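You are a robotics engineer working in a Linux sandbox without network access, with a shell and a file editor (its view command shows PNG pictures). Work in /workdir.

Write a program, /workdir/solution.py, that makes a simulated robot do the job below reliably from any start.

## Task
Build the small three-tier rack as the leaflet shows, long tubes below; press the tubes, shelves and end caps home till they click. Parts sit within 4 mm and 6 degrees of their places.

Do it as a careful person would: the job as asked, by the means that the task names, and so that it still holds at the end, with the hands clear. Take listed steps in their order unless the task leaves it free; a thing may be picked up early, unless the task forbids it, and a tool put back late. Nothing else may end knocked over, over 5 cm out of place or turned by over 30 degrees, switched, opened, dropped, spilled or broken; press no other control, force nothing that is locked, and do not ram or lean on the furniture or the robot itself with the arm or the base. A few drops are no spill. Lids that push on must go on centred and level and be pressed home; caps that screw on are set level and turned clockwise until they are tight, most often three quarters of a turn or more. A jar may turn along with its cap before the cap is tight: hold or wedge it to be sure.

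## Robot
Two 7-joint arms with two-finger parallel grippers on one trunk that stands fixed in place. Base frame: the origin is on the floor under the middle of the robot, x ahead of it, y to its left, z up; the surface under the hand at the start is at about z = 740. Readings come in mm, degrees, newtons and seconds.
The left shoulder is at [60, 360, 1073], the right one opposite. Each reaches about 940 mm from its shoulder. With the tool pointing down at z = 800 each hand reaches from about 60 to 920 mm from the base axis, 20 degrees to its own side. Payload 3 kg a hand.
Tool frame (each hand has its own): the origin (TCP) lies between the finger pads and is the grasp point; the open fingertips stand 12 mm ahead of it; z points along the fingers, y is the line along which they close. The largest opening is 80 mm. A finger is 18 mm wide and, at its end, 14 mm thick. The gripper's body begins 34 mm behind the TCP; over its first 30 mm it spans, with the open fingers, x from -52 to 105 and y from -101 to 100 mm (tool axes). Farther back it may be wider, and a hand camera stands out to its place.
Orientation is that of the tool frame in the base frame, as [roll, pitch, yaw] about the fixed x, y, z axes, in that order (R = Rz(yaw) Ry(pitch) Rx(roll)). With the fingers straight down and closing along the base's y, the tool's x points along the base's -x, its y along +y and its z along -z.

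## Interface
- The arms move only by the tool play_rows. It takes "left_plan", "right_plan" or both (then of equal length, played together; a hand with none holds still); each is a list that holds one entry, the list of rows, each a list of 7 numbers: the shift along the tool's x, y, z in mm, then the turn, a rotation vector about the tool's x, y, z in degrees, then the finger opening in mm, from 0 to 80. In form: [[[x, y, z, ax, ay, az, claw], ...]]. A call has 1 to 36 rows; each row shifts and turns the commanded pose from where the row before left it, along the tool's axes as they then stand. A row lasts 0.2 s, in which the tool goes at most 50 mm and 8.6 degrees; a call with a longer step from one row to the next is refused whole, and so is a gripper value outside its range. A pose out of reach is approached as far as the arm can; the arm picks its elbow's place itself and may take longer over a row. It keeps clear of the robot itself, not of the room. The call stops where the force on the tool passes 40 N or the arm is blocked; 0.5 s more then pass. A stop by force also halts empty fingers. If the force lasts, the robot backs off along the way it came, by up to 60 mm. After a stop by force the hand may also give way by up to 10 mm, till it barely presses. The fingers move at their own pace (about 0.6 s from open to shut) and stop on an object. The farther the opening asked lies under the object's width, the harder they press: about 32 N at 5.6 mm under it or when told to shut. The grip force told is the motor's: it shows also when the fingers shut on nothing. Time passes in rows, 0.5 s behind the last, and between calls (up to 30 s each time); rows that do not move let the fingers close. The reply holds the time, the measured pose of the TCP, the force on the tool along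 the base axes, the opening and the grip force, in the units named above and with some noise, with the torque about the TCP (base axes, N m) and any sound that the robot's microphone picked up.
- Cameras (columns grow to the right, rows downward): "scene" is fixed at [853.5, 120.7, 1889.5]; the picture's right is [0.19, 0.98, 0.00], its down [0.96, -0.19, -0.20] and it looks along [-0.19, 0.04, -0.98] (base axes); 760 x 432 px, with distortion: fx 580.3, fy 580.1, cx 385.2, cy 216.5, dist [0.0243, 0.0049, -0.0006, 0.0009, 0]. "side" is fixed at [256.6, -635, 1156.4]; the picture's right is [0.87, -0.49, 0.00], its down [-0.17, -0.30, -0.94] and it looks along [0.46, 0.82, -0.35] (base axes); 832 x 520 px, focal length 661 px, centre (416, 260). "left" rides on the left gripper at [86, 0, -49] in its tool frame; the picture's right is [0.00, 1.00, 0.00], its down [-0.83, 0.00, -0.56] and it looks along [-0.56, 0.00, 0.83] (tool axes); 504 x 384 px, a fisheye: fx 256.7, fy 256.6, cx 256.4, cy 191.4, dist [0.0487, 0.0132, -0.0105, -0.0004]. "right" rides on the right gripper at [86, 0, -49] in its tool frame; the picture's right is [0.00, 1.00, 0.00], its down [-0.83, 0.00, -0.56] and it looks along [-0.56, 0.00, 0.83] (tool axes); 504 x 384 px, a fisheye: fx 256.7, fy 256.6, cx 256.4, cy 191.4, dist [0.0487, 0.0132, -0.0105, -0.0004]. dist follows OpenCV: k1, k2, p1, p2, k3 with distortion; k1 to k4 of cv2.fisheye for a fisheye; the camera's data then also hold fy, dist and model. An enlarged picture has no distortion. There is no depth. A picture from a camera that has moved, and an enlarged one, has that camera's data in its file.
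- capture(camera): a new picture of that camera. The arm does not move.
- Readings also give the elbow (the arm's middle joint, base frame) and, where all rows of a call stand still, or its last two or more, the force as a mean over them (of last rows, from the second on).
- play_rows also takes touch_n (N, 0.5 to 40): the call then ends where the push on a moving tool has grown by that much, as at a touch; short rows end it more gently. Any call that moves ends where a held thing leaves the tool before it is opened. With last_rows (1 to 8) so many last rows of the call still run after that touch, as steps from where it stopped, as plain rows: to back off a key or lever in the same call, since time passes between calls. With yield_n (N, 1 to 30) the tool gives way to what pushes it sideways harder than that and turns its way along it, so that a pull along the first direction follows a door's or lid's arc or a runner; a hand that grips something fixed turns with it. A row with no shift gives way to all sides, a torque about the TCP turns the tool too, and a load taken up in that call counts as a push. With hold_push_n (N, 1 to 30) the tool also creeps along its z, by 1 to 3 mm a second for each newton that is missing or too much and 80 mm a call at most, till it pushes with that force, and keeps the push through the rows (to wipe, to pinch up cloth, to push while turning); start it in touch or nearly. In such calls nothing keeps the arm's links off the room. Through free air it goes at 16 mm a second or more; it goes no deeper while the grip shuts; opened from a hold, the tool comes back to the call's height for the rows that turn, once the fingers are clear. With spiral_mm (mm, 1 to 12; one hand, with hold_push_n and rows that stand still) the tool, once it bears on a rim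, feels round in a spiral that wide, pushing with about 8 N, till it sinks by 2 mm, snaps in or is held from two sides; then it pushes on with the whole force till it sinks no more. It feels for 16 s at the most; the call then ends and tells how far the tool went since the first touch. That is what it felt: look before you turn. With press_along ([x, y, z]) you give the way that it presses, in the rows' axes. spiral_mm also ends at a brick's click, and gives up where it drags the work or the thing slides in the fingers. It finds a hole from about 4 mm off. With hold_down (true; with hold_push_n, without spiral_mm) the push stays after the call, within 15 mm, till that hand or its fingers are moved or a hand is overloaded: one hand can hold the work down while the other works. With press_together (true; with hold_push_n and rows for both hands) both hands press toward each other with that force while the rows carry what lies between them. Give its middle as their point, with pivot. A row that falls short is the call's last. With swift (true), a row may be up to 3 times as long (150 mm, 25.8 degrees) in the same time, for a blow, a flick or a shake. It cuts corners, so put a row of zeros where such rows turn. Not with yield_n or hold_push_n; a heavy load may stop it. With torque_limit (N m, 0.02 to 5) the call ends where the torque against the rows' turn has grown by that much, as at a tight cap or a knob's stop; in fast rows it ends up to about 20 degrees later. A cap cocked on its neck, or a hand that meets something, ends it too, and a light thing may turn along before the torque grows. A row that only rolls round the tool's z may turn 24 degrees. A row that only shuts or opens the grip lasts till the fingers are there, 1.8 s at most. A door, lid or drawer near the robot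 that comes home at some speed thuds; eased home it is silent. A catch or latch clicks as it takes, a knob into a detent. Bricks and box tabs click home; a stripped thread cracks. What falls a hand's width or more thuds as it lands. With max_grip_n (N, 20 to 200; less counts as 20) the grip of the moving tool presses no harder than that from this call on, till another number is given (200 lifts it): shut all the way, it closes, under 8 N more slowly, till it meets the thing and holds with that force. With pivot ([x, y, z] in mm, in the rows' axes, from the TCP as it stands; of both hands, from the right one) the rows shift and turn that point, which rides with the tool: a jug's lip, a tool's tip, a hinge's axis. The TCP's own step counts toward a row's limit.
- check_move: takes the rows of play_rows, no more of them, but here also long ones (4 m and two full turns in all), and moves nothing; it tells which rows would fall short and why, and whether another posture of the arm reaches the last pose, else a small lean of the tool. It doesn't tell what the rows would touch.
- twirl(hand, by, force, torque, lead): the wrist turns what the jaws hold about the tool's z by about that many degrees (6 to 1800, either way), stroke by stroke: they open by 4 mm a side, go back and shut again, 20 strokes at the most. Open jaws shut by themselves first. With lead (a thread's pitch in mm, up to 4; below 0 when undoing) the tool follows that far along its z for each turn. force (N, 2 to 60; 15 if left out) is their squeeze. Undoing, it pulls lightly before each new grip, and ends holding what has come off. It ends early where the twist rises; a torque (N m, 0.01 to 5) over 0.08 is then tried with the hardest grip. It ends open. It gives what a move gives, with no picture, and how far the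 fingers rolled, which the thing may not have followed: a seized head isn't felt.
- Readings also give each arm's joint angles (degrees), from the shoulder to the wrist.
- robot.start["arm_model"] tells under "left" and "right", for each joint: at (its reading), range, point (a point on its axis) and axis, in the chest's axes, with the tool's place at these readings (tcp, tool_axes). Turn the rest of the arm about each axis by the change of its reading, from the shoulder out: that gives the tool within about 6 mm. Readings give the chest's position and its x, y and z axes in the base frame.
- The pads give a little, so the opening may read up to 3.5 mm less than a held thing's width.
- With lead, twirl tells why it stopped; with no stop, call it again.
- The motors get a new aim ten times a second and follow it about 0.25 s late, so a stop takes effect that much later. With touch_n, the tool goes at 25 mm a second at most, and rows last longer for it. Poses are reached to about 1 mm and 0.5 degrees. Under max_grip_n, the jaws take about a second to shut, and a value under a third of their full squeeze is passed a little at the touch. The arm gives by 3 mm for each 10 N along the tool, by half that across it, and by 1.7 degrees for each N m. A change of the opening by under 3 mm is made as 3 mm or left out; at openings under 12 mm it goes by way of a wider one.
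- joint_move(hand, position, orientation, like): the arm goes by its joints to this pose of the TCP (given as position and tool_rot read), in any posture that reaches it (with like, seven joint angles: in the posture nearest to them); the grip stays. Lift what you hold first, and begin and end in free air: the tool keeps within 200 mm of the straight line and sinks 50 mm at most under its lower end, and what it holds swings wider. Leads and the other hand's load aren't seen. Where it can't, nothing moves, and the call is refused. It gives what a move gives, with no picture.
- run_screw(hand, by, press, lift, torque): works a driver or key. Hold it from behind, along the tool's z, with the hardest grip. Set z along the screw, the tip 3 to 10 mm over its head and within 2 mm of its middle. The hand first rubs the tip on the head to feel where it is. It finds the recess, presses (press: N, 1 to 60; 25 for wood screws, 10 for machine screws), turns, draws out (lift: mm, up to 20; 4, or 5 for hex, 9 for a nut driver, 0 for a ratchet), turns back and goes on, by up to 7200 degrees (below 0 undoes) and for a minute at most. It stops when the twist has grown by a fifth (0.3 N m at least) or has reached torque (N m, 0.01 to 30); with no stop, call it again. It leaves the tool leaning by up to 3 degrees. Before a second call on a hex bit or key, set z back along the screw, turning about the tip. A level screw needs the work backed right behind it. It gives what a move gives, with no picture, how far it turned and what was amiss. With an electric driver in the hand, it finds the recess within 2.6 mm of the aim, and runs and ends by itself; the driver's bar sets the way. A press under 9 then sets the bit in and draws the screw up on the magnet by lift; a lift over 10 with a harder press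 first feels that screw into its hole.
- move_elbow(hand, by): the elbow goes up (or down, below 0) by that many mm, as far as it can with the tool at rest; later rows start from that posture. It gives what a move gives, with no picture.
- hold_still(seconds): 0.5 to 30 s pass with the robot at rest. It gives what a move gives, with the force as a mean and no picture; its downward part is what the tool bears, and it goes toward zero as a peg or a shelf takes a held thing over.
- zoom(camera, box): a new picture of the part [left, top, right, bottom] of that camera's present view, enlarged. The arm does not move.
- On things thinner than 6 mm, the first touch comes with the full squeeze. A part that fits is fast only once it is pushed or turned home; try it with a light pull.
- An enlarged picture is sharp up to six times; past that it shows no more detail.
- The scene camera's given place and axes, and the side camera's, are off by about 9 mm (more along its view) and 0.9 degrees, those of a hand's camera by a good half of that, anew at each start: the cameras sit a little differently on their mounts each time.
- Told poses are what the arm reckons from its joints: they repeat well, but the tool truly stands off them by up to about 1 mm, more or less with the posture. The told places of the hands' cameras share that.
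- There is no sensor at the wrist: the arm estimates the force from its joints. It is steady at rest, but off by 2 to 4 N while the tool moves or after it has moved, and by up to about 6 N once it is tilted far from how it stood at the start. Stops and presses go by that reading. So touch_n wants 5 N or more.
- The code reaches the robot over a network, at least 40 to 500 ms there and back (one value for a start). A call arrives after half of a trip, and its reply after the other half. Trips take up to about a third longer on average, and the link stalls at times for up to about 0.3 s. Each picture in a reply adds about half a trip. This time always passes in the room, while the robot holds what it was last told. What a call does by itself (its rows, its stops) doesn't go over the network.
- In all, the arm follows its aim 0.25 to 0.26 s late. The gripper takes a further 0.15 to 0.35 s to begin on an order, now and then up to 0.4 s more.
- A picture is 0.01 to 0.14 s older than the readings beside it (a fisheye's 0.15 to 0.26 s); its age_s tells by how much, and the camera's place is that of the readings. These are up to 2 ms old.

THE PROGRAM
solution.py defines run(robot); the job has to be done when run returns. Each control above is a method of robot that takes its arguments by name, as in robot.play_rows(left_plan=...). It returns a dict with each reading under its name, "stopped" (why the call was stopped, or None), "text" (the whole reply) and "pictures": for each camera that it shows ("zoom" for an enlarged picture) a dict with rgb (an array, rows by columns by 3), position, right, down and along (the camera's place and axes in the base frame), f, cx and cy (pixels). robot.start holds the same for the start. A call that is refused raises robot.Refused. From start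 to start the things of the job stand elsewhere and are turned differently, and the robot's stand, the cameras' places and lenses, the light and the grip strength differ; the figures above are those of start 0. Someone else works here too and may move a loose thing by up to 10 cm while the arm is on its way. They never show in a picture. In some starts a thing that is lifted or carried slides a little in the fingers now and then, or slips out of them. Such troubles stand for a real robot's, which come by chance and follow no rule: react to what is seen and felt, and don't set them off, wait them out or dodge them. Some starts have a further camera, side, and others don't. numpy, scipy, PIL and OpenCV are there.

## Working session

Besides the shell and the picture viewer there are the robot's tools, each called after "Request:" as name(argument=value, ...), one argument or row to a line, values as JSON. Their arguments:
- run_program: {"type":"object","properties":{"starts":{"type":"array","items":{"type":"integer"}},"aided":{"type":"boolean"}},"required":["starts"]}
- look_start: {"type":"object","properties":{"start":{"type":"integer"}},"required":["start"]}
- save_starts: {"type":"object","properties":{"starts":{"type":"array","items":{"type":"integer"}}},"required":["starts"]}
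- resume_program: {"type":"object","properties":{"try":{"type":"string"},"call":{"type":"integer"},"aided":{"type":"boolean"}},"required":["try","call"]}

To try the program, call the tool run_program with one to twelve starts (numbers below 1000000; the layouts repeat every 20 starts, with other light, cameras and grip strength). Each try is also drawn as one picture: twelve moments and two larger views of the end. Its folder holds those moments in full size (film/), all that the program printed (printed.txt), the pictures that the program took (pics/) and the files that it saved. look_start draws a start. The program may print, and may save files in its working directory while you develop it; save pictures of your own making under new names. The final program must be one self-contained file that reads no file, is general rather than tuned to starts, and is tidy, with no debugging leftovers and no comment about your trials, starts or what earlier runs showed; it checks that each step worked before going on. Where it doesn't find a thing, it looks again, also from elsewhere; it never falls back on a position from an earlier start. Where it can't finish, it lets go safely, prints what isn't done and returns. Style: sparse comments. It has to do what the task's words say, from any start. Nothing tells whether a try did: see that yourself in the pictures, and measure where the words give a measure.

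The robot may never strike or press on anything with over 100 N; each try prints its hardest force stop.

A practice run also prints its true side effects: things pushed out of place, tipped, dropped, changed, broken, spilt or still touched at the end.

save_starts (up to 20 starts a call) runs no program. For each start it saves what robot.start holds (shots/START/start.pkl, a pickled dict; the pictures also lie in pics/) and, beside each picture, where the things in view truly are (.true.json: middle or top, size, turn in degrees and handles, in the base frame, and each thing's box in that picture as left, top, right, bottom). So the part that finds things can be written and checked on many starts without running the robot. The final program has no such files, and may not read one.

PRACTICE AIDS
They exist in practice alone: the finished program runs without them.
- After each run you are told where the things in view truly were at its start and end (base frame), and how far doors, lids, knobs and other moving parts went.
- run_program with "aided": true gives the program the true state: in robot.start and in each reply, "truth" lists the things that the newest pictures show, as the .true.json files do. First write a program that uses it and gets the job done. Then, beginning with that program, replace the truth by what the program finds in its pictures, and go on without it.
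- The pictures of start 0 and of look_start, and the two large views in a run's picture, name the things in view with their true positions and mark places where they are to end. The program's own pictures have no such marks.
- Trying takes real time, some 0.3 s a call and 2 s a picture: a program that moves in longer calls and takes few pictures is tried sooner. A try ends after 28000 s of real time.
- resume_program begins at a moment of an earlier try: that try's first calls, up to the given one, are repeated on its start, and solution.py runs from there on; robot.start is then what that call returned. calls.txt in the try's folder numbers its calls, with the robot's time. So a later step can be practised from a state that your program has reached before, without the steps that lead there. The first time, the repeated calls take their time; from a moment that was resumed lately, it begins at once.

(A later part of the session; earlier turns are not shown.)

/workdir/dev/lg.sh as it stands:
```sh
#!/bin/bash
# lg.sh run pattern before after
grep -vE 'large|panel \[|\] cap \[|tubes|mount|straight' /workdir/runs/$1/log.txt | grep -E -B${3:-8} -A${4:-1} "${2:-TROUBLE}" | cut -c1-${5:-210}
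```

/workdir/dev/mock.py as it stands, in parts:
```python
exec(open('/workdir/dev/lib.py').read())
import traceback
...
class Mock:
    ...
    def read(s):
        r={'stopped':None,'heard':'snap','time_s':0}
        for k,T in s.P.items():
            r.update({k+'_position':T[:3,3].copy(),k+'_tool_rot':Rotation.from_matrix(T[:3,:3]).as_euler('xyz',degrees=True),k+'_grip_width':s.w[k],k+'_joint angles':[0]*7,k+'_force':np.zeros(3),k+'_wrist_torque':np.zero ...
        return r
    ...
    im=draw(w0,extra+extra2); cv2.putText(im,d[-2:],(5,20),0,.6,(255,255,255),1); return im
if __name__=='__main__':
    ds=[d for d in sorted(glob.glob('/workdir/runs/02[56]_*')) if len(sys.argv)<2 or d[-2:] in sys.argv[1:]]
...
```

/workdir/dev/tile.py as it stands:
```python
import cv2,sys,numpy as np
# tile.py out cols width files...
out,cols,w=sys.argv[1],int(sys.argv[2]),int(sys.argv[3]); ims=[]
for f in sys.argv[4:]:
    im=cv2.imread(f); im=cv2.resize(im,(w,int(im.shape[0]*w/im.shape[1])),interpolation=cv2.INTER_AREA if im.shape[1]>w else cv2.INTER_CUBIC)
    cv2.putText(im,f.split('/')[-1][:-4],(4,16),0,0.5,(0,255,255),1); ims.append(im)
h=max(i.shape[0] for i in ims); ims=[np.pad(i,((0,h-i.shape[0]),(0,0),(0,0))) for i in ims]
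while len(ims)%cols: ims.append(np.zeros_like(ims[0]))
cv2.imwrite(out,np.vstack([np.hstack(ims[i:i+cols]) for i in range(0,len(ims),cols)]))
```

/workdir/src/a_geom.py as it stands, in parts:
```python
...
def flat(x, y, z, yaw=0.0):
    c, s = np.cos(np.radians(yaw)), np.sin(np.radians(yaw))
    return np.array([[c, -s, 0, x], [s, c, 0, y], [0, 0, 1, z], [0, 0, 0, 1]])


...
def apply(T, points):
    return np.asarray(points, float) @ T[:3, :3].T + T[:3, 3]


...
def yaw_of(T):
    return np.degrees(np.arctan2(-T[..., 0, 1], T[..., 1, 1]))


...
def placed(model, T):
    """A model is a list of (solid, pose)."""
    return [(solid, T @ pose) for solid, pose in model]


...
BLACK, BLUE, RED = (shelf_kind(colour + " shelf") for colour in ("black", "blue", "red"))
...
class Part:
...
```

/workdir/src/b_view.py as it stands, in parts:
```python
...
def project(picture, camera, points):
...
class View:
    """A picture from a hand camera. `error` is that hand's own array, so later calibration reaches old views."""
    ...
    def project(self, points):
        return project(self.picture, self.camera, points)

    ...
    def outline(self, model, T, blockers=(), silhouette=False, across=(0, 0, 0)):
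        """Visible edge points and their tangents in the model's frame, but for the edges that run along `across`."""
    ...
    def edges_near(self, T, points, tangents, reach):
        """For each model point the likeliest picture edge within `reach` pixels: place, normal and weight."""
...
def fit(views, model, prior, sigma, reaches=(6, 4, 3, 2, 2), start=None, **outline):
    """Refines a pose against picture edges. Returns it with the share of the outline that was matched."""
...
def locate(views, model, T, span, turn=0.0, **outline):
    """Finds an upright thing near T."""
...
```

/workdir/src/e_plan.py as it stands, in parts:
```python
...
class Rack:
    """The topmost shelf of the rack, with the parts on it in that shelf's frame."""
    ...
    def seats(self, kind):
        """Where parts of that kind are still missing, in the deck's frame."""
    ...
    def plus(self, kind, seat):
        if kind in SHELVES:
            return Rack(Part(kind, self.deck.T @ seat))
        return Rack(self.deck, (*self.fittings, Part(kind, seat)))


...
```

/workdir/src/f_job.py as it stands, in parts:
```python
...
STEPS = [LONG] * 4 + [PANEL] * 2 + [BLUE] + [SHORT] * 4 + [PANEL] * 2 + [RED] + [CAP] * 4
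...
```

Request:
run_program(
  starts=[80,81,82,83,84,85,86,87],
  aided=true,
)

```text
start 80: the program ran to its end; ended at 233 s after 102 calls; force stops 0; side effects: none; picture: runs/031_start80/film.png
truly, at the start (base frame, mm): black rack shelf middle [721.0, 151.0, 759.0], turned -2.0 degrees; stiff side panel middle [493.0, -151.0, 766.0], turned -4.0 degrees; stiff side panel middle [591.0, -214.0, 766.0], turned -118.0 degrees; stiff side panel middle [682.0, -14.0, 766.0], turned -25.0 degrees; stiff side panel middle [645.0, -144.0, 766.0], turned 96.0 degrees; long rack tube middle [832.0, 13.0, 807.0], turned -85.0 degrees; long rack tube middle [836.0, -35.0, 807.0], turned -85.0 degrees; long rack tube middle [840.0, -83.0, 807.0], turned -85.0 degrees; long rack tube middle [843.0, -130.0, 807.0], turned -85.0 degrees; blue rack shelf middle [792.0, 552.0, 759.0], turned -85.0 degrees; short rack tube middle [784.0, 9.0, 790.0], turned -85.0 degrees; short rack tube middle [788.0, -39.0, 790.0], turned -85.0 degrees; short rack tube middle [792.0, -86.0, 790.0], turned -85.0 degrees; short rack tube middle [796.0, -134.0, 790.0], turned -85.0 degrees; red rack shelf middle [577.0, 608.0, 759.0], turned 128.0 degrees; end cap middle [553.0, 343.0, 750.0], turned 179.0 degrees
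truly, at the end (base frame, mm): black rack shelf middle [721.0, 151.0, 759.0], turned -2.0 degrees; stiff side panel middle [519.0, 61.0, 766.0], turned 31.0 degrees; stiff side panel middle [591.0, -214.0, 766.0], turned -118.0 degrees; stiff side panel middle [682.0, -14.0, 766.0], turned -25.0 degrees; stiff side panel middle [645.0, -144.0, 766.0], turned 96.0 degrees; long rack tube middle [832.0, 13.0, 807.0], turned -85.0 degrees; long rack tube middle [836.0, -35.0, 807.0], turned -85.0 degrees; long rack tube middle [840.0, -83.0, 807.0], turned -85.0 degrees; long rack tube middle [843.0, -130.0, 807.0], turned -85.0 degrees; blue rack shelf middle [792.0, 552.0, 759.0], turned -85.0 degrees; short rack tube middle [784.0, 9.0, 790.0], turned -85.0 degrees; short rack tube middle [788.0, -39.0, 790.0], turned -85.0 degrees; short rack tube middle [792.0, -86.0, 790.0], turned -85.0 degrees; short rack tube middle [796.0, -134.0, 790.0], turned -85.0 degrees; red rack shelf middle [577.0, 608.0, 759.0], turned 128.0 degrees; end cap middle [553.0, 343.0, 750.0], turned 179.0 degrees
Trouble: the side panel left the fingers
CRASH AttributeError: 'NoneType' object has no attribute 'deck'

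start 81: the program ran to its end; ended at 1310 s after 638 calls; force stops 0; side effects: none; picture: runs/031_start81/film.png
truly, at the start (base frame, mm): black rack shelf middle [806.0, 126.0, 759.0], turned -89.0 degrees; stiff side panel middle [674.0, 13.0, 766.0], turned -12.0 degrees; stiff side panel middle [661.0, -174.0, 766.0], turned 100.0 degrees; stiff side panel middle [670.0, -294.0, 766.0], turned -179.0 degrees; stiff side panel middle [548.0, -213.0, 766.0], turned -3.0 degrees; long rack tube middle [850.0, -59.0, 807.0], turned -95.0 degrees; long rack tube middle [846.0, -107.0, 807.0], turned -95.0 degrees; long rack tube middle [842.0, -155.0, 807.0], turned -95.0 degrees; long rack tube middle [838.0, -203.0, 807.0], turned -95.0 degrees; blue rack shelf middle [835.0, 408.0, 759.0], turned -91.0 degrees; short rack tube middle [803.0, -55.0, 790.0], turned -95.0 degrees; short rack tube middle [799.0, -103.0, 790.0], turned -95.0 degrees; short rack tube middle [795.0, -151.0, 790.0], turned -95.0 degrees; short rack tube middle [791.0, -199.0, 790.0], turned -95.0 degrees; red rack shelf middle [632.0, 321.0, 759.0], turned 93.0 degrees; end cap middle [710.0, 155.0, 750.0], turned 119.0 degrees
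truly, at the end (base frame, mm): black rack shelf middle [599.0, -1.0, 759.0], turned -89.0 degrees; stiff side panel middle [596.0, 104.0, 939.0], turned -89.0 degrees; stiff side panel middle [596.0, 105.0, 804.0], turned -89.0 degrees; stiff side panel middle [601.0, -106.0, 804.0], turned 91.0 degrees; stiff side panel middle [601.0, -105.0, 939.0], turned -89.0 degrees; long rack tube middle [549.0, -107.0, 827.0], turned -89.0 degrees; long rack tube middle [653.0, -105.0, 827.0], turned -99.0 degrees; long rack tube middle [544.0, 103.0, 827.0], turned -89.0 degrees; long rack tube middle [648.0, 105.0, 827.0], turned -88.0 degrees; blue rack shelf middle [599.0, -1.0, 894.0], turned -89.0 degrees; short rack tube middle [549.0, -107.0, 944.0], turned 172.0 degrees; short rack tube middle [653.0, -105.0, 944.0], turned -108.0 degrees; short rack tube middle [544.0, 103.0, 944.0], turned -99.0 degrees; short rack tube middle [648.0, 105.0, 944.0], turned -99.0 degrees; red rack shelf middle [599.0, -1.0, 994.0], turned 91.0 degrees; end cap middle [649.0, 105.0, 1018.0], turned 139.0 degrees
Trouble: the side panel left the fingers
Trouble: the blue shelf won't go onto its seat
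Trouble: the end cap left the fingers
Trouble: no end cap that can be placed
Trouble: no end cap that can be placed
Trouble: no end cap that can be placed
Trouble: no end cap that can be placed
Stopped: too many troubles. Not fitted: end cap

start 82: the program ran to its end; ended at 255 s after 123 calls; force stops 0; side effects: none; picture: runs/031_start82/film.png
truly, at the start (base frame, mm): black rack shelf middle [681.0, 141.0, 759.0], turned 106.0 degrees; stiff side panel middle [505.0, -24.0, 766.0], turned 73.0 degrees; stiff side panel middle [591.0, -80.0, 766.0], turned -179.0 degrees; stiff side panel middle [453.0, -177.0, 766.0], turned 2.0 degrees; stiff side panel middle [516.0, -174.0, 766.0], turned -161.0 degrees; long rack tube middle [695.0, -39.0, 807.0], turned -77.0 degrees; long rack tube middle [706.0, -86.0, 807.0], turned -77.0 degrees; long rack tube middle [717.0, -133.0, 807.0], turned -77.0 degrees; long rack tube middle [728.0, -180.0, 807.0], turned -77.0 degrees; blue rack shelf middle [657.0, 468.0, 759.0], turned 32.0 degrees; short rack tube middle [648.0, -50.0, 790.0], turned -77.0 degrees; short rack tube middle [659.0, -97.0, 790.0], turned -77.0 degrees; short rack tube middle [670.0, -144.0, 790.0], turned -77.0 degrees; short rack tube middle [681.0, -190.0, 790.0], turned -77.0 degrees; red rack shelf middle [441.0, 539.0, 759.0], turned -96.0 degrees; end cap middle [470.0, 327.0, 750.0], turned 82.0 degrees
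truly, at the end (base frame, mm): black rack shelf middle [683.0, 139.0, 759.0], turned 106.0 degrees; stiff side panel middle [706.0, 362.0, 766.0], turned 120.0 degrees; stiff side panel middle [591.0, -80.0, 766.0], turned -179.0 degrees; stiff side panel middle [453.0, -177.0, 766.0], turned 2.0 degrees; stiff side panel middle [516.0, -174.0, 766.0], turned -161.0 degrees; long rack tube middle [695.0, -39.0, 807.0], turned -77.0 degrees; long rack tube middle [706.0, -86.0, 807.0], turned -77.0 degrees; long rack tube middle [717.0, -133.0, 807.0], turned -77.0 degrees; long rack tube middle [728.0, -180.0, 807.0], turned -77.0 degrees; blue rack shelf middle [734.0, 515.0, 759.0], turned 34.0 degrees; short rack tube middle [648.0, -50.0, 790.0], turned -77.0 degrees; short rack tube middle [659.0, -97.0, 790.0], turned -77.0 degrees; short rack tube middle [670.0, -144.0, 790.0], turned -77.0 degrees; short rack tube middle [681.0, -190.0, 790.0], turned -77.0 degrees; red rack shelf middle [441.0, 539.0, 759.0], turned -96.0 degrees; end cap middle [470.0, 327.0, 750.0], turned 82.0 degrees
Trouble: the black shelf left the fingers
CRASH AttributeError: 'NoneType' object has no attribute 'deck'

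start 83: the program ran to its end; ended at 252 s after 115 calls; force stops 0; side effects: none; picture: runs/031_start83/film.png
truly, at the start (base frame, mm): black rack shelf middle [725.0, 192.0, 759.0], turned -93.0 degrees; stiff side panel middle [667.0, -3.0, 766.0], turned 79.0 degrees; stiff side panel middle [547.0, -166.0, 766.0], turned -95.0 degrees; stiff side panel middle [550.0, -246.0, 766.0], turned -112.0 degrees; stiff side panel middle [504.0, -54.0, 766.0], turned 128.0 degrees; long rack tube middle [835.0, -56.0, 807.0], turned -93.0 degrees; long rack tube middle [832.0, -104.0, 807.0], turned -93.0 degrees; long rack tube middle [830.0, -152.0, 807.0], turned -93.0 degrees; long rack tube middle [828.0, -200.0, 807.0], turned -93.0 degrees; blue rack shelf middle [854.0, 524.0, 759.0], turned -1.0 degrees; short rack tube middle [787.0, -54.0, 790.0], turned -93.0 degrees; short rack tube middle [784.0, -102.0, 790.0], turned -93.0 degrees; short rack tube middle [782.0, -149.0, 790.0], turned -93.0 degrees; short rack tube middle [780.0, -197.0, 790.0], turned -93.0 degrees; red rack shelf middle [594.0, 524.0, 759.0], turned -113.0 degrees; end cap middle [746.0, 401.0, 750.0], turned -19.0 degrees
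truly, at the end (base frame, mm): black rack shelf middle [725.0, 192.0, 759.0], turned -93.0 degrees; stiff side panel middle [545.0, 326.0, 766.0], turned 75.0 degrees; stiff side panel middle [547.0, -166.0, 766.0], turned -95.0 degrees; stiff side panel middle [550.0, -246.0, 766.0], turned -112.0 degrees; stiff side panel middle [706.0, -266.0, 766.0], turned 90.0 degrees; long rack tube middle [835.0, -56.0, 807.0], turned -93.0 degrees; long rack tube middle [832.0, -104.0, 807.0], turned -93.0 degrees; long rack tube middle [830.0, -152.0, 807.0], turned -93.0 degrees; long rack tube middle [828.0, -200.0, 807.0], turned -93.0 degrees; blue rack shelf middle [854.0, 524.0, 759.0], turned -1.0 degrees; short rack tube middle [787.0, -54.0, 790.0], turned -93.0 degrees; short rack tube middle [784.0, -102.0, 790.0], turned -93.0 degrees; short rack tube middle [782.0, -149.0, 790.0], turned -93.0 degrees; short rack tube middle [780.0, -197.0, 790.0], turned -93.0 degrees; red rack shelf middle [594.0, 524.0, 759.0], turned -113.0 degrees; end cap middle [746.0, 401.0, 750.0], turned -19.0 degrees
Trouble: the side panel left the fingers
CRASH AttributeError: 'NoneType' object has no attribute 'deck'

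start 84: the program ran to its end; ended at 251 s after 134 calls; force stops 0; side effects: none; picture: runs/031_start84/film.png
truly, at the start (base frame, mm): black rack shelf middle [638.0, 318.0, 759.0], turned 40.0 degrees; stiff side panel middle [435.0, 267.0, 766.0], turned 176.0 degrees; stiff side panel middle [527.0, -38.0, 766.0], turned 108.0 degrees; stiff side panel middle [763.0, -127.0, 766.0], turned 78.0 degrees; stiff side panel middle [508.0, 92.0, 766.0], turned 131.0 degrees; long rack tube middle [738.0, 88.0, 807.0], turned -97.0 degrees; long rack tube middle [732.0, 40.0, 807.0], turned -97.0 degrees; long rack tube middle [726.0, -8.0, 807.0], turned -97.0 degrees; long rack tube middle [720.0, -55.0, 807.0], turned -97.0 degrees; blue rack shelf middle [765.0, 582.0, 759.0], turned -132.0 degrees; short rack tube middle [690.0, 94.0, 790.0], turned -97.0 degrees; short rack tube middle [684.0, 46.0, 790.0], turned -97.0 degrees; short rack tube middle [678.0, -2.0, 790.0], turned -97.0 degrees; short rack tube middle [672.0, -49.0, 790.0], turned -97.0 degrees; red rack shelf middle [537.0, 613.0, 759.0], turned 90.0 degrees; end cap middle [440.0, 443.0, 750.0], turned -111.0 degrees
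truly, at the end (base frame, mm): black rack shelf middle [638.0, 318.0, 759.0], turned 40.0 degrees; stiff side panel middle [435.0, 267.0, 766.0], turned 176.0 degrees; stiff side panel middle [574.0, 400.0, 749.0], turned 107.0 degrees; stiff side panel middle [763.0, -127.0, 766.0], turned 78.0 degrees; stiff side panel middle [560.0, 440.0, 766.0], turned 113.0 degrees; long rack tube middle [738.0, 88.0, 807.0], turned -97.0 degrees; long rack tube middle [732.0, 40.0, 807.0], turned -97.0 degrees; long rack tube middle [726.0, -8.0, 807.0], turned -97.0 degrees; long rack tube middle [720.0, -55.0, 807.0], turned -97.0 degrees; blue rack shelf middle [765.0, 582.0, 759.0], turned -132.0 degrees; short rack tube middle [690.0, 94.0, 790.0], turned -97.0 degrees; short rack tube middle [684.0, 46.0, 790.0], turned -97.0 degrees; short rack tube middle [678.0, -2.0, 790.0], turned -97.0 degrees; short rack tube middle [672.0, -49.0, 790.0], turned -97.0 degrees; red rack shelf middle [537.0, 613.0, 759.0], turned 90.0 degrees; end cap middle [440.0, 443.0, 750.0], turned -111.0 degrees
Trouble: the side panel left the fingers
CRASH AttributeError: 'NoneType' object has no attribute 'deck'

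start 85: the program ran to its end; ended at 874 s after 486 calls; force stops 0; side effects: none; picture: runs/031_start85/film.png
truly, at the start (base frame, mm): black rack shelf middle [634.0, 155.0, 759.0], turned 96.0 degrees; stiff side panel middle [563.0, -101.0, 766.0], turned 99.0 degrees; stiff side panel middle [576.0, -207.0, 766.0], turned 99.0 degrees; stiff side panel middle [545.0, -317.0, 766.0], turned -118.0 degrees; stiff side panel middle [530.0, -254.0, 766.0], turned -90.0 degrees; long rack tube middle [775.0, -120.0, 807.0], turned -91.0 degrees; long rack tube middle [775.0, -168.0, 807.0], turned -91.0 degrees; long rack tube middle [774.0, -216.0, 807.0], turned -91.0 degrees; long rack tube middle [774.0, -264.0, 807.0], turned -91.0 degrees; blue rack shelf middle [726.0, 444.0, 759.0], turned 68.0 degrees; short rack tube middle [727.0, -120.0, 790.0], turned -91.0 degrees; short rack tube middle [727.0, -168.0, 790.0], turned -91.0 degrees; short rack tube middle [726.0, -216.0, 790.0], turned -91.0 degrees; short rack tube middle [726.0, -264.0, 790.0], turned -91.0 degrees; red rack shelf middle [539.0, 511.0, 759.0], turned -89.0 degrees; end cap middle [474.0, 343.0, 750.0], turned 68.0 degrees
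truly, at the end (base frame, mm): black rack shelf middle [506.0, -3.0, 759.0], turned -90.0 degrees; stiff side panel middle [507.0, 102.0, 939.0], turned 90.0 degrees; stiff side panel middle [506.0, -109.0, 804.0], turned 90.0 degrees; stiff side panel middle [506.0, -109.0, 939.0], turned -90.0 degrees; stiff side panel middle [506.0, 102.0, 804.0], turned 90.0 degrees; long rack tube middle [454.0, 102.0, 827.0], turned -79.0 degrees; long rack tube middle [558.0, 102.0, 827.0], turned -100.0 degrees; long rack tube middle [558.0, -108.0, 827.0], turned -121.0 degrees; long rack tube middle [454.0, -108.0, 827.0], turned -70.0 degrees; blue rack shelf middle [506.0, -3.0, 894.0], turned 90.0 degrees; short rack tube middle [558.0, 102.0, 944.0], turned -100.0 degrees; short rack tube middle [454.0, 102.0, 944.0], turned -91.0 degrees; short rack tube middle [558.0, -108.0, 944.0], turned -111.0 degrees; short rack tube middle [454.0, -108.0, 944.0], turned -61.0 degrees; red rack shelf middle [506.0, -3.0, 994.0], turned -90.0 degrees; end cap middle [454.0, 102.0, 1018.0], turned 48.0 degrees
Trouble: the end cap left the fingers
Trouble: the blue shelf isn't where it was
The rack is built.

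start 86: the program ran to its end; ended at 1535 s after 781 calls; force stops 0; side effects: none; picture: runs/031_start86/film.png
truly, at the start (base frame, mm): black rack shelf middle [740.0, 322.0, 759.0], turned -80.0 degrees; stiff side panel middle [564.0, 40.0, 766.0], turned 158.0 degrees; stiff side panel middle [579.0, -170.0, 766.0], turned 78.0 degrees; stiff side panel middle [679.0, 43.0, 766.0], turned 170.0 degrees; stiff side panel middle [478.0, -76.0, 766.0], turned 1.0 degrees; long rack tube middle [789.0, 24.0, 807.0], turned -90.0 degrees; long rack tube middle [789.0, -24.0, 807.0], turned -90.0 degrees; long rack tube middle [789.0, -72.0, 807.0], turned -90.0 degrees; long rack tube middle [789.0, -120.0, 807.0], turned -90.0 degrees; blue rack shelf middle [748.0, 606.0, 759.0], turned 169.0 degrees; short rack tube middle [741.0, 23.0, 790.0], turned -90.0 degrees; short rack tube middle [741.0, -25.0, 790.0], turned -90.0 degrees; short rack tube middle [741.0, -73.0, 790.0], turned -90.0 degrees; short rack tube middle [741.0, -121.0, 790.0], turned -90.0 degrees; red rack shelf middle [541.0, 536.0, 759.0], turned -91.0 degrees; end cap middle [507.0, 262.0, 750.0], turned -94.0 degrees
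truly, at the end (base frame, mm): black rack shelf middle [545.0, 1.0, 759.0], turned 91.0 degrees; stiff side panel middle [544.0, 105.0, 939.0], turned -88.0 degrees; stiff side panel middle [546.0, -104.0, 804.0], turned 91.0 degrees; stiff side panel middle [628.0, 58.0, 760.0], turned -94.0 degrees; stiff side panel middle [543.0, 105.0, 804.0], turned 91.0 degrees; long rack tube middle [595.0, 107.0, 827.0], turned -70.0 degrees; long rack tube middle [492.0, 105.0, 827.0], turned -89.0 degrees; long rack tube middle [495.0, -105.0, 827.0], turned -98.0 degrees; long rack tube middle [599.0, -103.0, 827.0], turned -109.0 degrees; blue rack shelf middle [545.0, 1.0, 894.0], turned 91.0 degrees; short rack tube middle [595.0, 107.0, 944.0], turned -68.0 degrees; short rack tube middle [495.0, -105.0, 944.0], turned -93.0 degrees; short rack tube middle [491.0, 105.0, 944.0], turned -99.0 degrees; short rack tube middle [599.0, -103.0, 944.0], turned -98.0 degrees; red rack shelf middle [541.0, 536.0, 759.0], turned -91.0 degrees; end cap middle [507.0, 262.0, 750.0], turned -94.0 degrees
Trouble: the side panel left the fingers
Not found yet: side panel
Not found yet: side panel
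Not found yet: side panel
Trouble: no side panel that can be placed
Not found yet: side panel
Not found yet: side panel
Not found yet: side panel
Trouble: no side panel that can be placed
Not found yet: side panel
Not found yet: side panel
Not found yet: side panel
Trouble: no side panel that can be placed
Not found yet: side panel
Not found yet: side panel
Not found yet: side panel
Trouble: no side panel that can be placed
Stopped: too many troubles. Not fitted: side panel, red shelf, end cap, end cap, end cap, end cap

start 87: the program ran to its end; ended at 170 s after 93 calls; force stops 0; side effects: none; picture: runs/031_start87/film.png
truly, at the start (base frame, mm): black rack shelf middle [607.0, 149.0, 759.0], turned -90.0 degrees; stiff side panel middle [428.0, -15.0, 766.0], turned 95.0 degrees; stiff side panel middle [483.0, -170.0, 766.0], turned 64.0 degrees; stiff side panel middle [517.0, -314.0, 766.0], turned -86.0 degrees; stiff side panel middle [377.0, -297.0, 766.0], turned 120.0 degrees; long rack tube middle [664.0, -105.0, 807.0], turned -102.0 degrees; long rack tube middle [654.0, -152.0, 807.0], turned -102.0 degrees; long rack tube middle [644.0, -199.0, 807.0], turned -102.0 degrees; long rack tube middle [634.0, -246.0, 807.0], turned -102.0 degrees; blue rack shelf middle [582.0, 404.0, 759.0], turned -13.0 degrees; short rack tube middle [617.0, -95.0, 790.0], turned -102.0 degrees; short rack tube middle [607.0, -142.0, 790.0], turned -102.0 degrees; short rack tube middle [597.0, -189.0, 790.0], turned -102.0 degrees; short rack tube middle [587.0, -236.0, 790.0], turned -102.0 degrees; red rack shelf middle [376.0, 475.0, 759.0], turned 89.0 degrees; end cap middle [416.0, 272.0, 750.0], turned -6.0 degrees
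truly, at the end (base frame, mm): black rack shelf middle [607.0, 149.0, 759.0], turned -90.0 degrees; stiff side panel middle [681.0, -200.0, 781.0], turned 43.0 degrees; stiff side panel middle [483.0, -170.0, 766.0], turned 64.0 degrees; stiff side panel middle [517.0, -314.0, 766.0], turned -86.0 degrees; stiff side panel middle [377.0, -297.0, 766.0], turned 120.0 degrees; long rack tube middle [664.0, -105.0, 807.0], turned -102.0 degrees; long rack tube middle [656.0, -150.0, 808.0], turned -103.0 degrees; long rack tube middle [643.0, -202.0, 808.0], turned -100.0 degrees; long rack tube middle [634.0, -246.0, 807.0], turned -102.0 degrees; blue rack shelf middle [582.0, 404.0, 759.0], turned -13.0 degrees; short rack tube middle [617.0, -95.0, 790.0], turned -102.0 degrees; short rack tube middle [607.0, -142.0, 790.0], turned -102.0 degrees; short rack tube middle [597.0, -189.0, 790.0], turned -102.0 degrees; short rack tube middle [587.0, -236.0, 790.0], turned -102.0 degrees; red rack shelf middle [376.0, 475.0, 759.0], turned 89.0 degrees; end cap middle [416.0, 272.0, 750.0], turned -6.0 degrees
Trouble: the side panel left the fingers
CRASH AttributeError: 'NoneType' object has no attribute 'deck'
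```

```bash
cd /workdir; tail -n 4 runs/031_start80/log.txt; for s in 81 86; do echo == $s; grep -E 'DROP|TROUBLE|INSPECT|WORLD' runs/031_start$s/log.txt | cut -c1-200 | head -30; done
```

```text
  File "solution.py", line 1395, in on_top_of_things
    for thing in self.world.of(BLUE, RED, BLOCK) + [rack.deck] * bool(rack and rack.deck.kind is not BLACK):
                                                    ^^^^^^^^^
AttributeError: 'NoneType' object has no attribute 'deck'
== 81
[36|56] WORLD o001 [('red s', 637, 314), ('blue ', 843, 401), ('tube ', 817, -130), ('black', 811, 118), ('side ', 663, -295), ('side ', 654, -177), ('side ', 543, -215), ('side ', 679, 5), ('end c', 
[108|130] WORLD o010 [('red s', 631, 320), ('blue ', 835, 407), ('tube ', 819, -131), ('black', 804, 124), ('side ', 674, 11), ('side ', 661, -175), ('side ', 669, -295), ('side ', 548, -215), ('end c
[522|587] DROP side panel [ 626.3 -182.7  924.9]
[527|587] TROUBLE the side panel left the fingers
[600|654] INSPECT side panel right 2.26 0.72 [ 634.31 -204.94] 0 137.45 T[-0.3  0.9  0. ] tilt 0/0.0 dyaw 1
[600|655] WORLD o047 [('red s', 631, 320), ('blue ', 837, 407), ('tube ', 820, -131), ('side ', 548, -215), ('short', 793, -153), ('short', 789, -201), ('short', 798, -105), ('short', 802, -57), ('sid
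[708|762] TROUBLE the blue shelf won't go onto its seat
[1078|1073] DROP end cap [ 602.6  101.3 1068.8]
[1086|1074] TROUBLE the end cap left the fingers
[1150|1125] INSPECT end cap left 7.39 0.82 [613.22 147.64] 0 0.0 -
[1150|1126] WORLD o114 [('tube ', 823, -131), ('end c', 613, 148)]
[1150|1129] TROUBLE no end cap that can be placed
[1198|1163] WORLD o116 [('tube ', 823, -131), ('end c', 613, 148)]
[1198|1165] TROUBLE no end cap that can be placed
[1250|1198] WORLD o118 [('tube ', 823, -131), ('end c', 613, 148)]
[1250|1200] TROUBLE no end cap that can be placed
[1296|1235] WORLD o120 [('tube ', 823, -131), ('end c', 613, 148)]
[1296|1237] TROUBLE no end cap that can be placed
== 86
[30|48] WORLD o001 [('red s', 547, 532), ('blue ', 757, 598), ('tube ', 764, -47), ('black', 749, 322), ('side ', 581, -169), ('side ', 685, 48), ('side ', 565, 39), ('side ', 479, -73), ('end c', 628
[94|130] WORLD o010 [('red s', 540, 536), ('blue ', 746, 606), ('tube ', 765, -50), ('black', 740, 323), ('side ', 679, 43), ('side ', 579, -170), ('side ', 478, -77), ('side ', 564, 39), ('end c', 50
[599|639] DROP side panel [ 637.5   76.6 1065.9]
[605|640] TROUBLE the side panel left the fingers
[665|688] INSPECT side panel left 18.0 0.38 [630.62  57.25] 90 -0.94 T[-2.6  0.7 11. ] tilt 90/90.0 dyaw 87
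[692|713] INSPECT side panel right 2.26 0.22 [523.07 -97.44] 0 82.44 -
[705|721] INSPECT side panel left 2.26 0.3 [541.84 102.09] 0 95.63 T[ 2.2  2.9 14. ] tilt 0/0.0 dyaw -4
[705|722] WORLD o071 [('red s', 540, 536), ('tube ', 765, -51), ('end c', 507, 262), ('end c', 531, 195), ('end c', 562, 269), ('end c', 616, 277)]
[780|795] INSPECT side panel left 2.26 0.29 [487.18  56.98] 0 177.39 T[56.8 48.  14. ] tilt 0/0.0 dyaw -85
[780|796] WORLD o075 [('red s', 540, 536), ('tube ', 765, -51), ('end c', 507, 262), ('end c', 531, 195), ('end c', 562, 269), ('end c', 616, 277)]
[857|867] INSPECT side panel left 2.26 0.3 [602.23  43.95] 0 1.47 T[-58.2  61.1  14. ] tilt 0/0.0 dyaw -89
[857|868] WORLD o079 [('red s', 540, 535), ('tube ', 765, -51), ('end c', 507, 262), ('end c', 531, 195), ('end c', 562, 269), ('end c', 616, 277)]
[857|868] TROUBLE no side panel that can be placed
[914|911] INSPECT side panel left 17.99 0.34 [630.64  56.98] 90 -1.04 T[-2.6  1.  11. ] tilt 90/90.0 dyaw 87
[937|931] INSPECT side panel right 2.26 0.32 [523.01 -90.  ] 0 91.02 -
[948|937] INSPECT side panel left 2.26 0.37 [542.73 103.41] 0 94.59 T[ 1.3  1.6 14. ] tilt 0/0.0 dyaw -3
[948|938] WORLD o087 [('red s', 540, 536), ('tube ', 765, -51), ('end c', 507, 262), ('end c', 531, 195), ('end c', 562, 269), ('end c', 616, 277)]
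[1007|982] INSPECT side panel right 20.61 0.39 [625.62  47.83] 90 -5.37 T[ 2.4 10.2 11. ] tilt 90/90.0 dyaw -89
[1007|998] WORLD o091 [('red s', 540, 536), ('tube ', 765, -51), ('end c', 507, 262), ('end c', 531, 195), ('end c', 562, 269), ('end c', 616, 277)]
[1059|1053] WORLD o093 [('red s', 540, 536), ('tube ', 765, -51), ('end c', 507, 262), ('end c', 531, 195), ('end c', 562, 269), ('end c', 616, 277)]
[1059|1053] TROUBLE no side panel that can be placed
[1150|1114] INSPECT side panel left 18.0 0.35 [630.65  57.22] 90 -0.83 T[-2.7  0.8 11. ] tilt 90/90.0 dyaw 87
[1171|1136] INSPECT side panel left 2.26 0.31 [541.66 101.63] 0 96.24 T[ 2.3  3.4 14. ] tilt 0/0.0 dyaw -4
[1186|1144] INSPECT side panel right 2.26 0.3 [522.57 -90.3 ] 0 91.11 -
[1186|1144] WORLD o101 [('red s', 540, 536), ('tube ', 765, -51), ('end c', 507, 262), ('end c', 531, 195), ('end c', 562, 269), ('end c', 616, 277)]
[1248|1197] INSPECT side panel left 2.26 0.26 [484.97  55.3 ] 0 168.59 T[59.  49.7 14. ] tilt 0/0.0 dyaw -77
[1248|1198] WORLD o105 [('red s', 540, 536), ('tube ', 764, -51), ('end c', 507, 262), ('end c', 531, 195), ('end c', 562, 269), ('end c', 616, 277)]
[1317|1254] INSPECT side panel left 2.26 0.2 [601.11  55.69] 0 6.49 T[-57.1  49.3  14. ] tilt 0/0.0 dyaw 86
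[1317|1255] WORLD o109 [('red s', 540, 535), ('tube ', 764, -51), ('end c', 507, 262), ('end c', 531, 195), ('end c', 562, 269), ('end c', 616, 277)]
[1317|1255] TROUBLE no side panel that can be placed
```

```bash
cd /workdir; dev/lg.sh 031_start81 "won't go" 40 22 170
```

```text
[671|718] held blue shelf 0.7 [ 0.51  0.33  0.4  -0.21  0.19 -0.23]
[671|718]    pic o061_held
[671|718]    true T[-2.4  0.3  0.1] tilt 0/0.0 dyaw -0
[671|718]    pic o062_rack
[671|718] rack 0.47 [598.64  -2.27 740.01] 87.24 [-0.19  0.21  0.01]
[671|718] align [ 0.04  1.   23.07 -0.01 -0.01 -0.12]
[675|722]    .. left [ 595.  -108.1  912. ] [ -1.23  -0.57 -11.47  -0.2   -0.2   -0.1 ] [-1.9  0.3  2.1] 7.8 stopped in row 8 (left hand): the force on the tool changed b
[675|722] short 11.47 [-1.9  0.3  2.1] [-0.22 -0.02 -0.04]
[679|727] held blue shelf 0.72 [ 0.02  0.38  0.51 -0.23  0.02 -0.22]
[679|727]    pic o063_held
[679|727]    true T[-2.   0.1 -0.7] tilt 1/0.5 dyaw -0
[679|728]    pic o064_rack
[679|728] rack 0.48 [598.95  -1.6  740.  ] 87.3 [0.32 0.67 0.  ]
[679|728] align [-0.36 -0.24 23.26 -0.48 -0.23 -0.09]
[683|731]    .. left [ 590.9 -106.8  913.3] [  0.11   0.01 -13.06   0.     0.1    0.  ] [-2.4  0.2  1.8] 7.8 stopped in row 7 (left hand): the force on the tool changed b
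[683|731] short 13.06 [-2.4  0.2  1.8] [-0.41  0.   -0.04]
[687|737] held blue shelf 0.69 [ 0.08 -0.    0.27 -0.15  0.23 -0.19]
[687|737]    pic o065_held
[687|737]    true T[-1.8  0.7  0.3] tilt 0/0.3 dyaw -0
[687|737]    pic o066_rack
[687|737] rack 0.46 [598.74  -1.87 740.  ] 87.26 [-0.21 -0.27  0.  ]
[687|737] align [ 0.2  -0.3  22.31  0.23  0.15 -0.08]
[691|741]    .. left [ 596.5 -107.3  912.7] [ -0.29  -0.51 -12.01   0.    -0.2    0.  ] [-1.2  0.6  1.3] 7.8 stopped in row 8 (left hand): the force on the tool changed b
[691|741] short 12.01 [-1.2  0.6  1.3] [-0.2   0.09  0.05]
[695|747] held blue shelf 0.68 [ 0.35  0.15  0.26 -0.16  0.23 -0.21]
[695|747]    pic o067_held
[695|747]    true T[-1.4  0.7 -0.4] tilt 0/0.3 dyaw 0
[695|747]    pic o068_rack
[695|747] rack 0.48 [598.58  -2.8  739.99] 87.68 [-0.16 -0.93 -0.01]
[695|747] align [ 1.16  1.14 22.61  0.33 -0.06  0.02]
[699|751]    .. left [ 595.8 -106.5  912.2] [ -0.88  -0.55 -11.91  -0.2   -0.6   -0.1 ] [-1.2  0.4  1.4] 7.8 stopped in row 8 (left hand): the force on the tool changed b
[699|751] short 11.91 [-1.2  0.4  1.4] [0.13 0.01 0.05]
[703|757] held blue shelf 0.72 [ 0.41  0.23  0.88 -0.16  0.14 -0.23]
[703|757]    pic o069_held
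[703|757]    true T[-1.8  0.9 -0.5] tilt 0/0.1 dyaw 0
[703|758]    pic o070_rack
[703|758] rack 0.5 [598.52  -3.4  740.01] 87.75 [-0.06 -0.61  0.01]
[703|758] align [ 0.5   0.39 22.52  0.04  0.14  0.17]
[707|760]    .. left [ 595.6 -110.6  912.2] [ -0.59  -0.1  -10.92  -0.3   -0.4   -0.1 ] [-1.2  0.6  1.9] 7.8 stopped in row 8 (left hand): the force on the tool changed b
[707|760] short 10.92 [-1.2  0.6  1.9] [-0.11  0.14  0.09]
[708|762] TROUBLE the blue shelf won't go onto its seat
[711|769]    pic o071_rack
[711|769] rack 0.66 [594.95  -0.13 740.04] 91.23 [-3.57  3.27  0.04]
[718|776] held blue shelf 0.73 [ 0.03  0.24 -0.15 -0.16  0.1  -0.2 ]
[718|776]    pic o072_held
[718|776]    true T[-2.   0.8 -0.4] tilt 0/0.2 dyaw -0
[718|777]    pic o073_rack
[718|777] rack 0.55 [595.25  -0.3  739.99] 91.2 [ 0.3  -0.17 -0.01]
[718|777] align [ 0.45  0.21 23.6  -0.2  -0.06 -0.01]
[722|780] short 0.6 [-1.1 -0.8  2. ] [-0.03  0.1   0.06]
[722|782] held blue shelf 0.66 [ 0.14  0.26  0.09 -0.07  0.07 -0.17]
[722|782]    pic o074_held
[722|782]    true T[-1.6  0.4 -0.1] tilt 0/0.2 dyaw -0
[722|782] level 0.15 1.9
[722|782] DONE blue shelf 11
[736|793]    .. left [596.   -0.7 911.3] [ -0.75  -0.4  -20.3    0.5   -0.2    0.2 ] [-1.7  0.3  2.7] 0.0 stopped in row 15 (left hand): the force on the tool changed by 
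[736|793] pressed True 0.3 [-1.7  0.3  2.7]
[737|794] PICK short tube right [ 788.73 -200.69] 1.37 44.59 0.0  
[741|796]    .. left [ 390.4  388.7 1132.4] [-0.4 -1.3 -2.4 -0.3  0.1 -0.1] [-1.1 -0.3  1.2] 0.0   
[748|800]    pic o075_pick
[748|800] seen short tube 0.85 [ 791.77 -198.52  745.03] 84.59 [3.04 2.16 0.  ] T[-0.8 -0.5 -0. ] tilt 0/0.0 dyaw 0
[754|803] gripped 9.2 -0.33
[760|809] held short tube 0.82 [-0.19 -0.32 -0.08 -0.04  0.59 -0.  ]
```

```bash
cd /workdir; grep -E '\] rack |DONE|TROUBLE|_rack' runs/031_start81/log.txt | cut -c1-120 | sed -n 20,52p; python3 dev/tile.py v/t.png 3 420 $(ls runs/031_start81/o04[2-9]_rack.jpg runs/031_start81/o05*_rack.jpg runs/031_start81/o06[0-2]_rack.jpg | tail -6)
```

```text
[568|619] rack 0.74 [598.02   1.43 740.09] 89.81 [1.98 0.72 0.09]
[616|668]    pic o050_rack
[616|668] rack 0.7 [599.01   0.89 740.16] 89.91 [ 0.99 -0.53  0.16]
[629|678] DONE side panel 12
[653|695]    pic o054_rack
[653|695] rack 0.47 [599.07  -0.66 740.02] 88.81 [ 0.05 -1.55  0.02]
[656|699]    pic o056_rack
[656|699] rack 0.49 [598.78  -1.69 740.  ] 87.92 [-0.29 -1.03  0.  ]
[659|705]    pic o058_rack
[659|705] rack 0.47 [598.42  -2.41 740.01] 87.23 [-0.36 -0.72  0.01]
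[663|709]    pic o060_rack
[663|709] rack 0.41 [598.83  -2.47 740.01] 87.2 [ 0.41 -0.06  0.01]
[671|718]    pic o062_rack
[671|718] rack 0.47 [598.64  -2.27 740.01] 87.24 [-0.19  0.21  0.01]
[679|728]    pic o064_rack
[679|728] rack 0.48 [598.95  -1.6  740.  ] 87.3 [0.32 0.67 0.  ]
[687|737]    pic o066_rack
[687|737] rack 0.46 [598.74  -1.87 740.  ] 87.26 [-0.21 -0.27  0.  ]
[695|747]    pic o068_rack
[695|747] rack 0.48 [598.58  -2.8  739.99] 87.68 [-0.16 -0.93 -0.01]
[703|758]    pic o070_rack
[703|758] rack 0.5 [598.52  -3.4  740.01] 87.75 [-0.06 -0.61  0.01]
[708|762] TROUBLE the blue shelf won't go onto its seat
[711|769]    pic o071_rack
[711|769] rack 0.66 [594.95  -0.13 740.04] 91.23 [-3.57  3.27  0.04]
[718|777]    pic o073_rack
[718|777] rack 0.55 [595.25  -0.3  739.99] 91.2 [ 0.3  -0.17 -0.01]
[722|782] DONE blue shelf 11
[760|809]    pic o077_rack
[760|809] rack 0.91 [598.28  -0.47 875.02] 90.51 [ 3.03 -0.17  0.02]
[768|817] DONE short tube 10
[789|834]    pic o080_rack
[789|834] rack 0.87 [597.52  -1.5  875.2 ] 90.47 [-0.76 -1.03  0.2 ]
```

View /workdir/v/t.png

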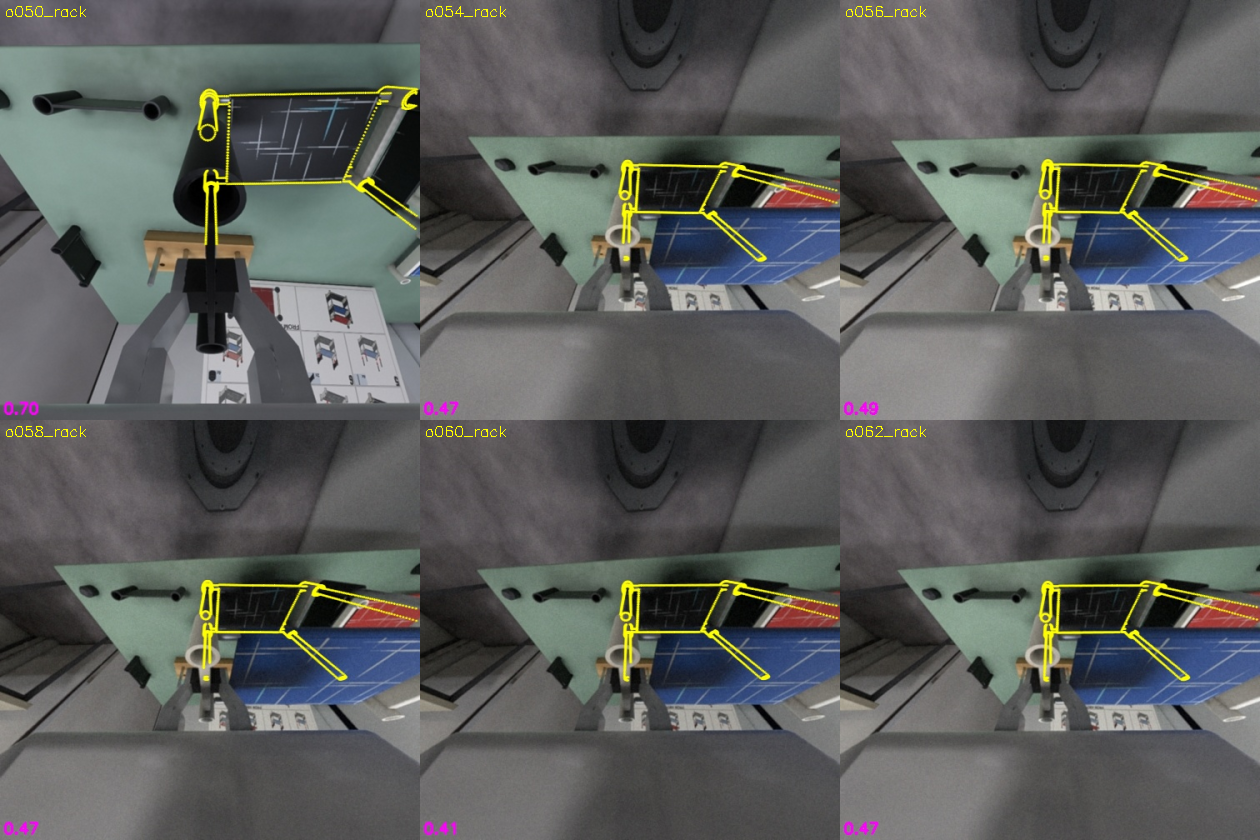

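```bash
cd /workdir; cat > dev/t_rack.py <<'E'
exec(open('/workdir/dev/lib.py').read())
def load(f):
    p,tool,err,half,Ts=pickle.load(open(f,'rb')); return View(p,tool,2*abs(half+15),err),Ts[0]
def full_rack(deck,n=6):
    rack=Rack(deck); todo=STEPS if deck.kind is BLACK else STEPS[7:]
    for k in todo[:n]: rack=rack.plus(k,rack.seats(k)[0])
    return rack
if __name__=='__main__':
    d='/workdir/runs/031_start81/'
    v,T=load(d+'o054_rack.pkl'); _,H=load(d+'o053_held.pkl')
    ims=[]
    for P in (flat(599.01,.89,740,89.91),T,flat(598.5,-.3,740,90.6)):
        rack=full_rack(Part(BLACK,P)); bl=placed(BLUE.model,H)+rack.clutter
        Q,q=locate([v],rack.model,P,6,1,blockers=bl); print(Q[:3,3],yaw_of(Q),q,fit([v],rack.model,P,[.01]*6,(2,),blockers=bl)[1])
        z=4; im=cv2.resize(np.ascontiguousarray(v.picture['rgb'][:,:,::-1]),None,fx=z,fy=z,interpolation=cv2.INTER_CUBIC)
        pts,t=v.outline(rack.model,P,blockers=bl); uv,n,w=v.edges_near(P,pts,t,3)
        for u in (v.project(apply(P,pts))+.5)*z-.5: cv2.circle(im,(int(u[0]),int(u[1])),1,(0,255,255),-1)
        print(v.picture['rgb'].shape,len(pts))
        u=v.project(apply(P,pts))*z; 
        if not ims: lo,hi=(u.min(0)-30).astype(int).clip(0),(u.max(0)+30).astype(int)
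        ims.append(im[lo[1]:hi[1],lo[0]:hi[0]])
    im=np.vstack(ims[:2]); cv2.imwrite('/workdir/v/t.png',cv2.resize(im,None,fx=1400/im.shape[1],fy=1400/im.shape[1],interpolation=cv2.INTER_AREA))
E
python3 dev/t_rack.py
```

```text
[599.1   -0.65 740.02] 88.83188216557542 0.4708883464336395 0.35392704606056213
(504, 504, 3) 318
[598.56  -1.8  740.02] 87.71320343143401 0.4865948557853699 0.4786436855792999
(504, 504, 3) 319
[595.25   0.97 739.99] 90.66702422484065 0.5912793278694153 0.3165113031864166
(504, 504, 3) 313
```

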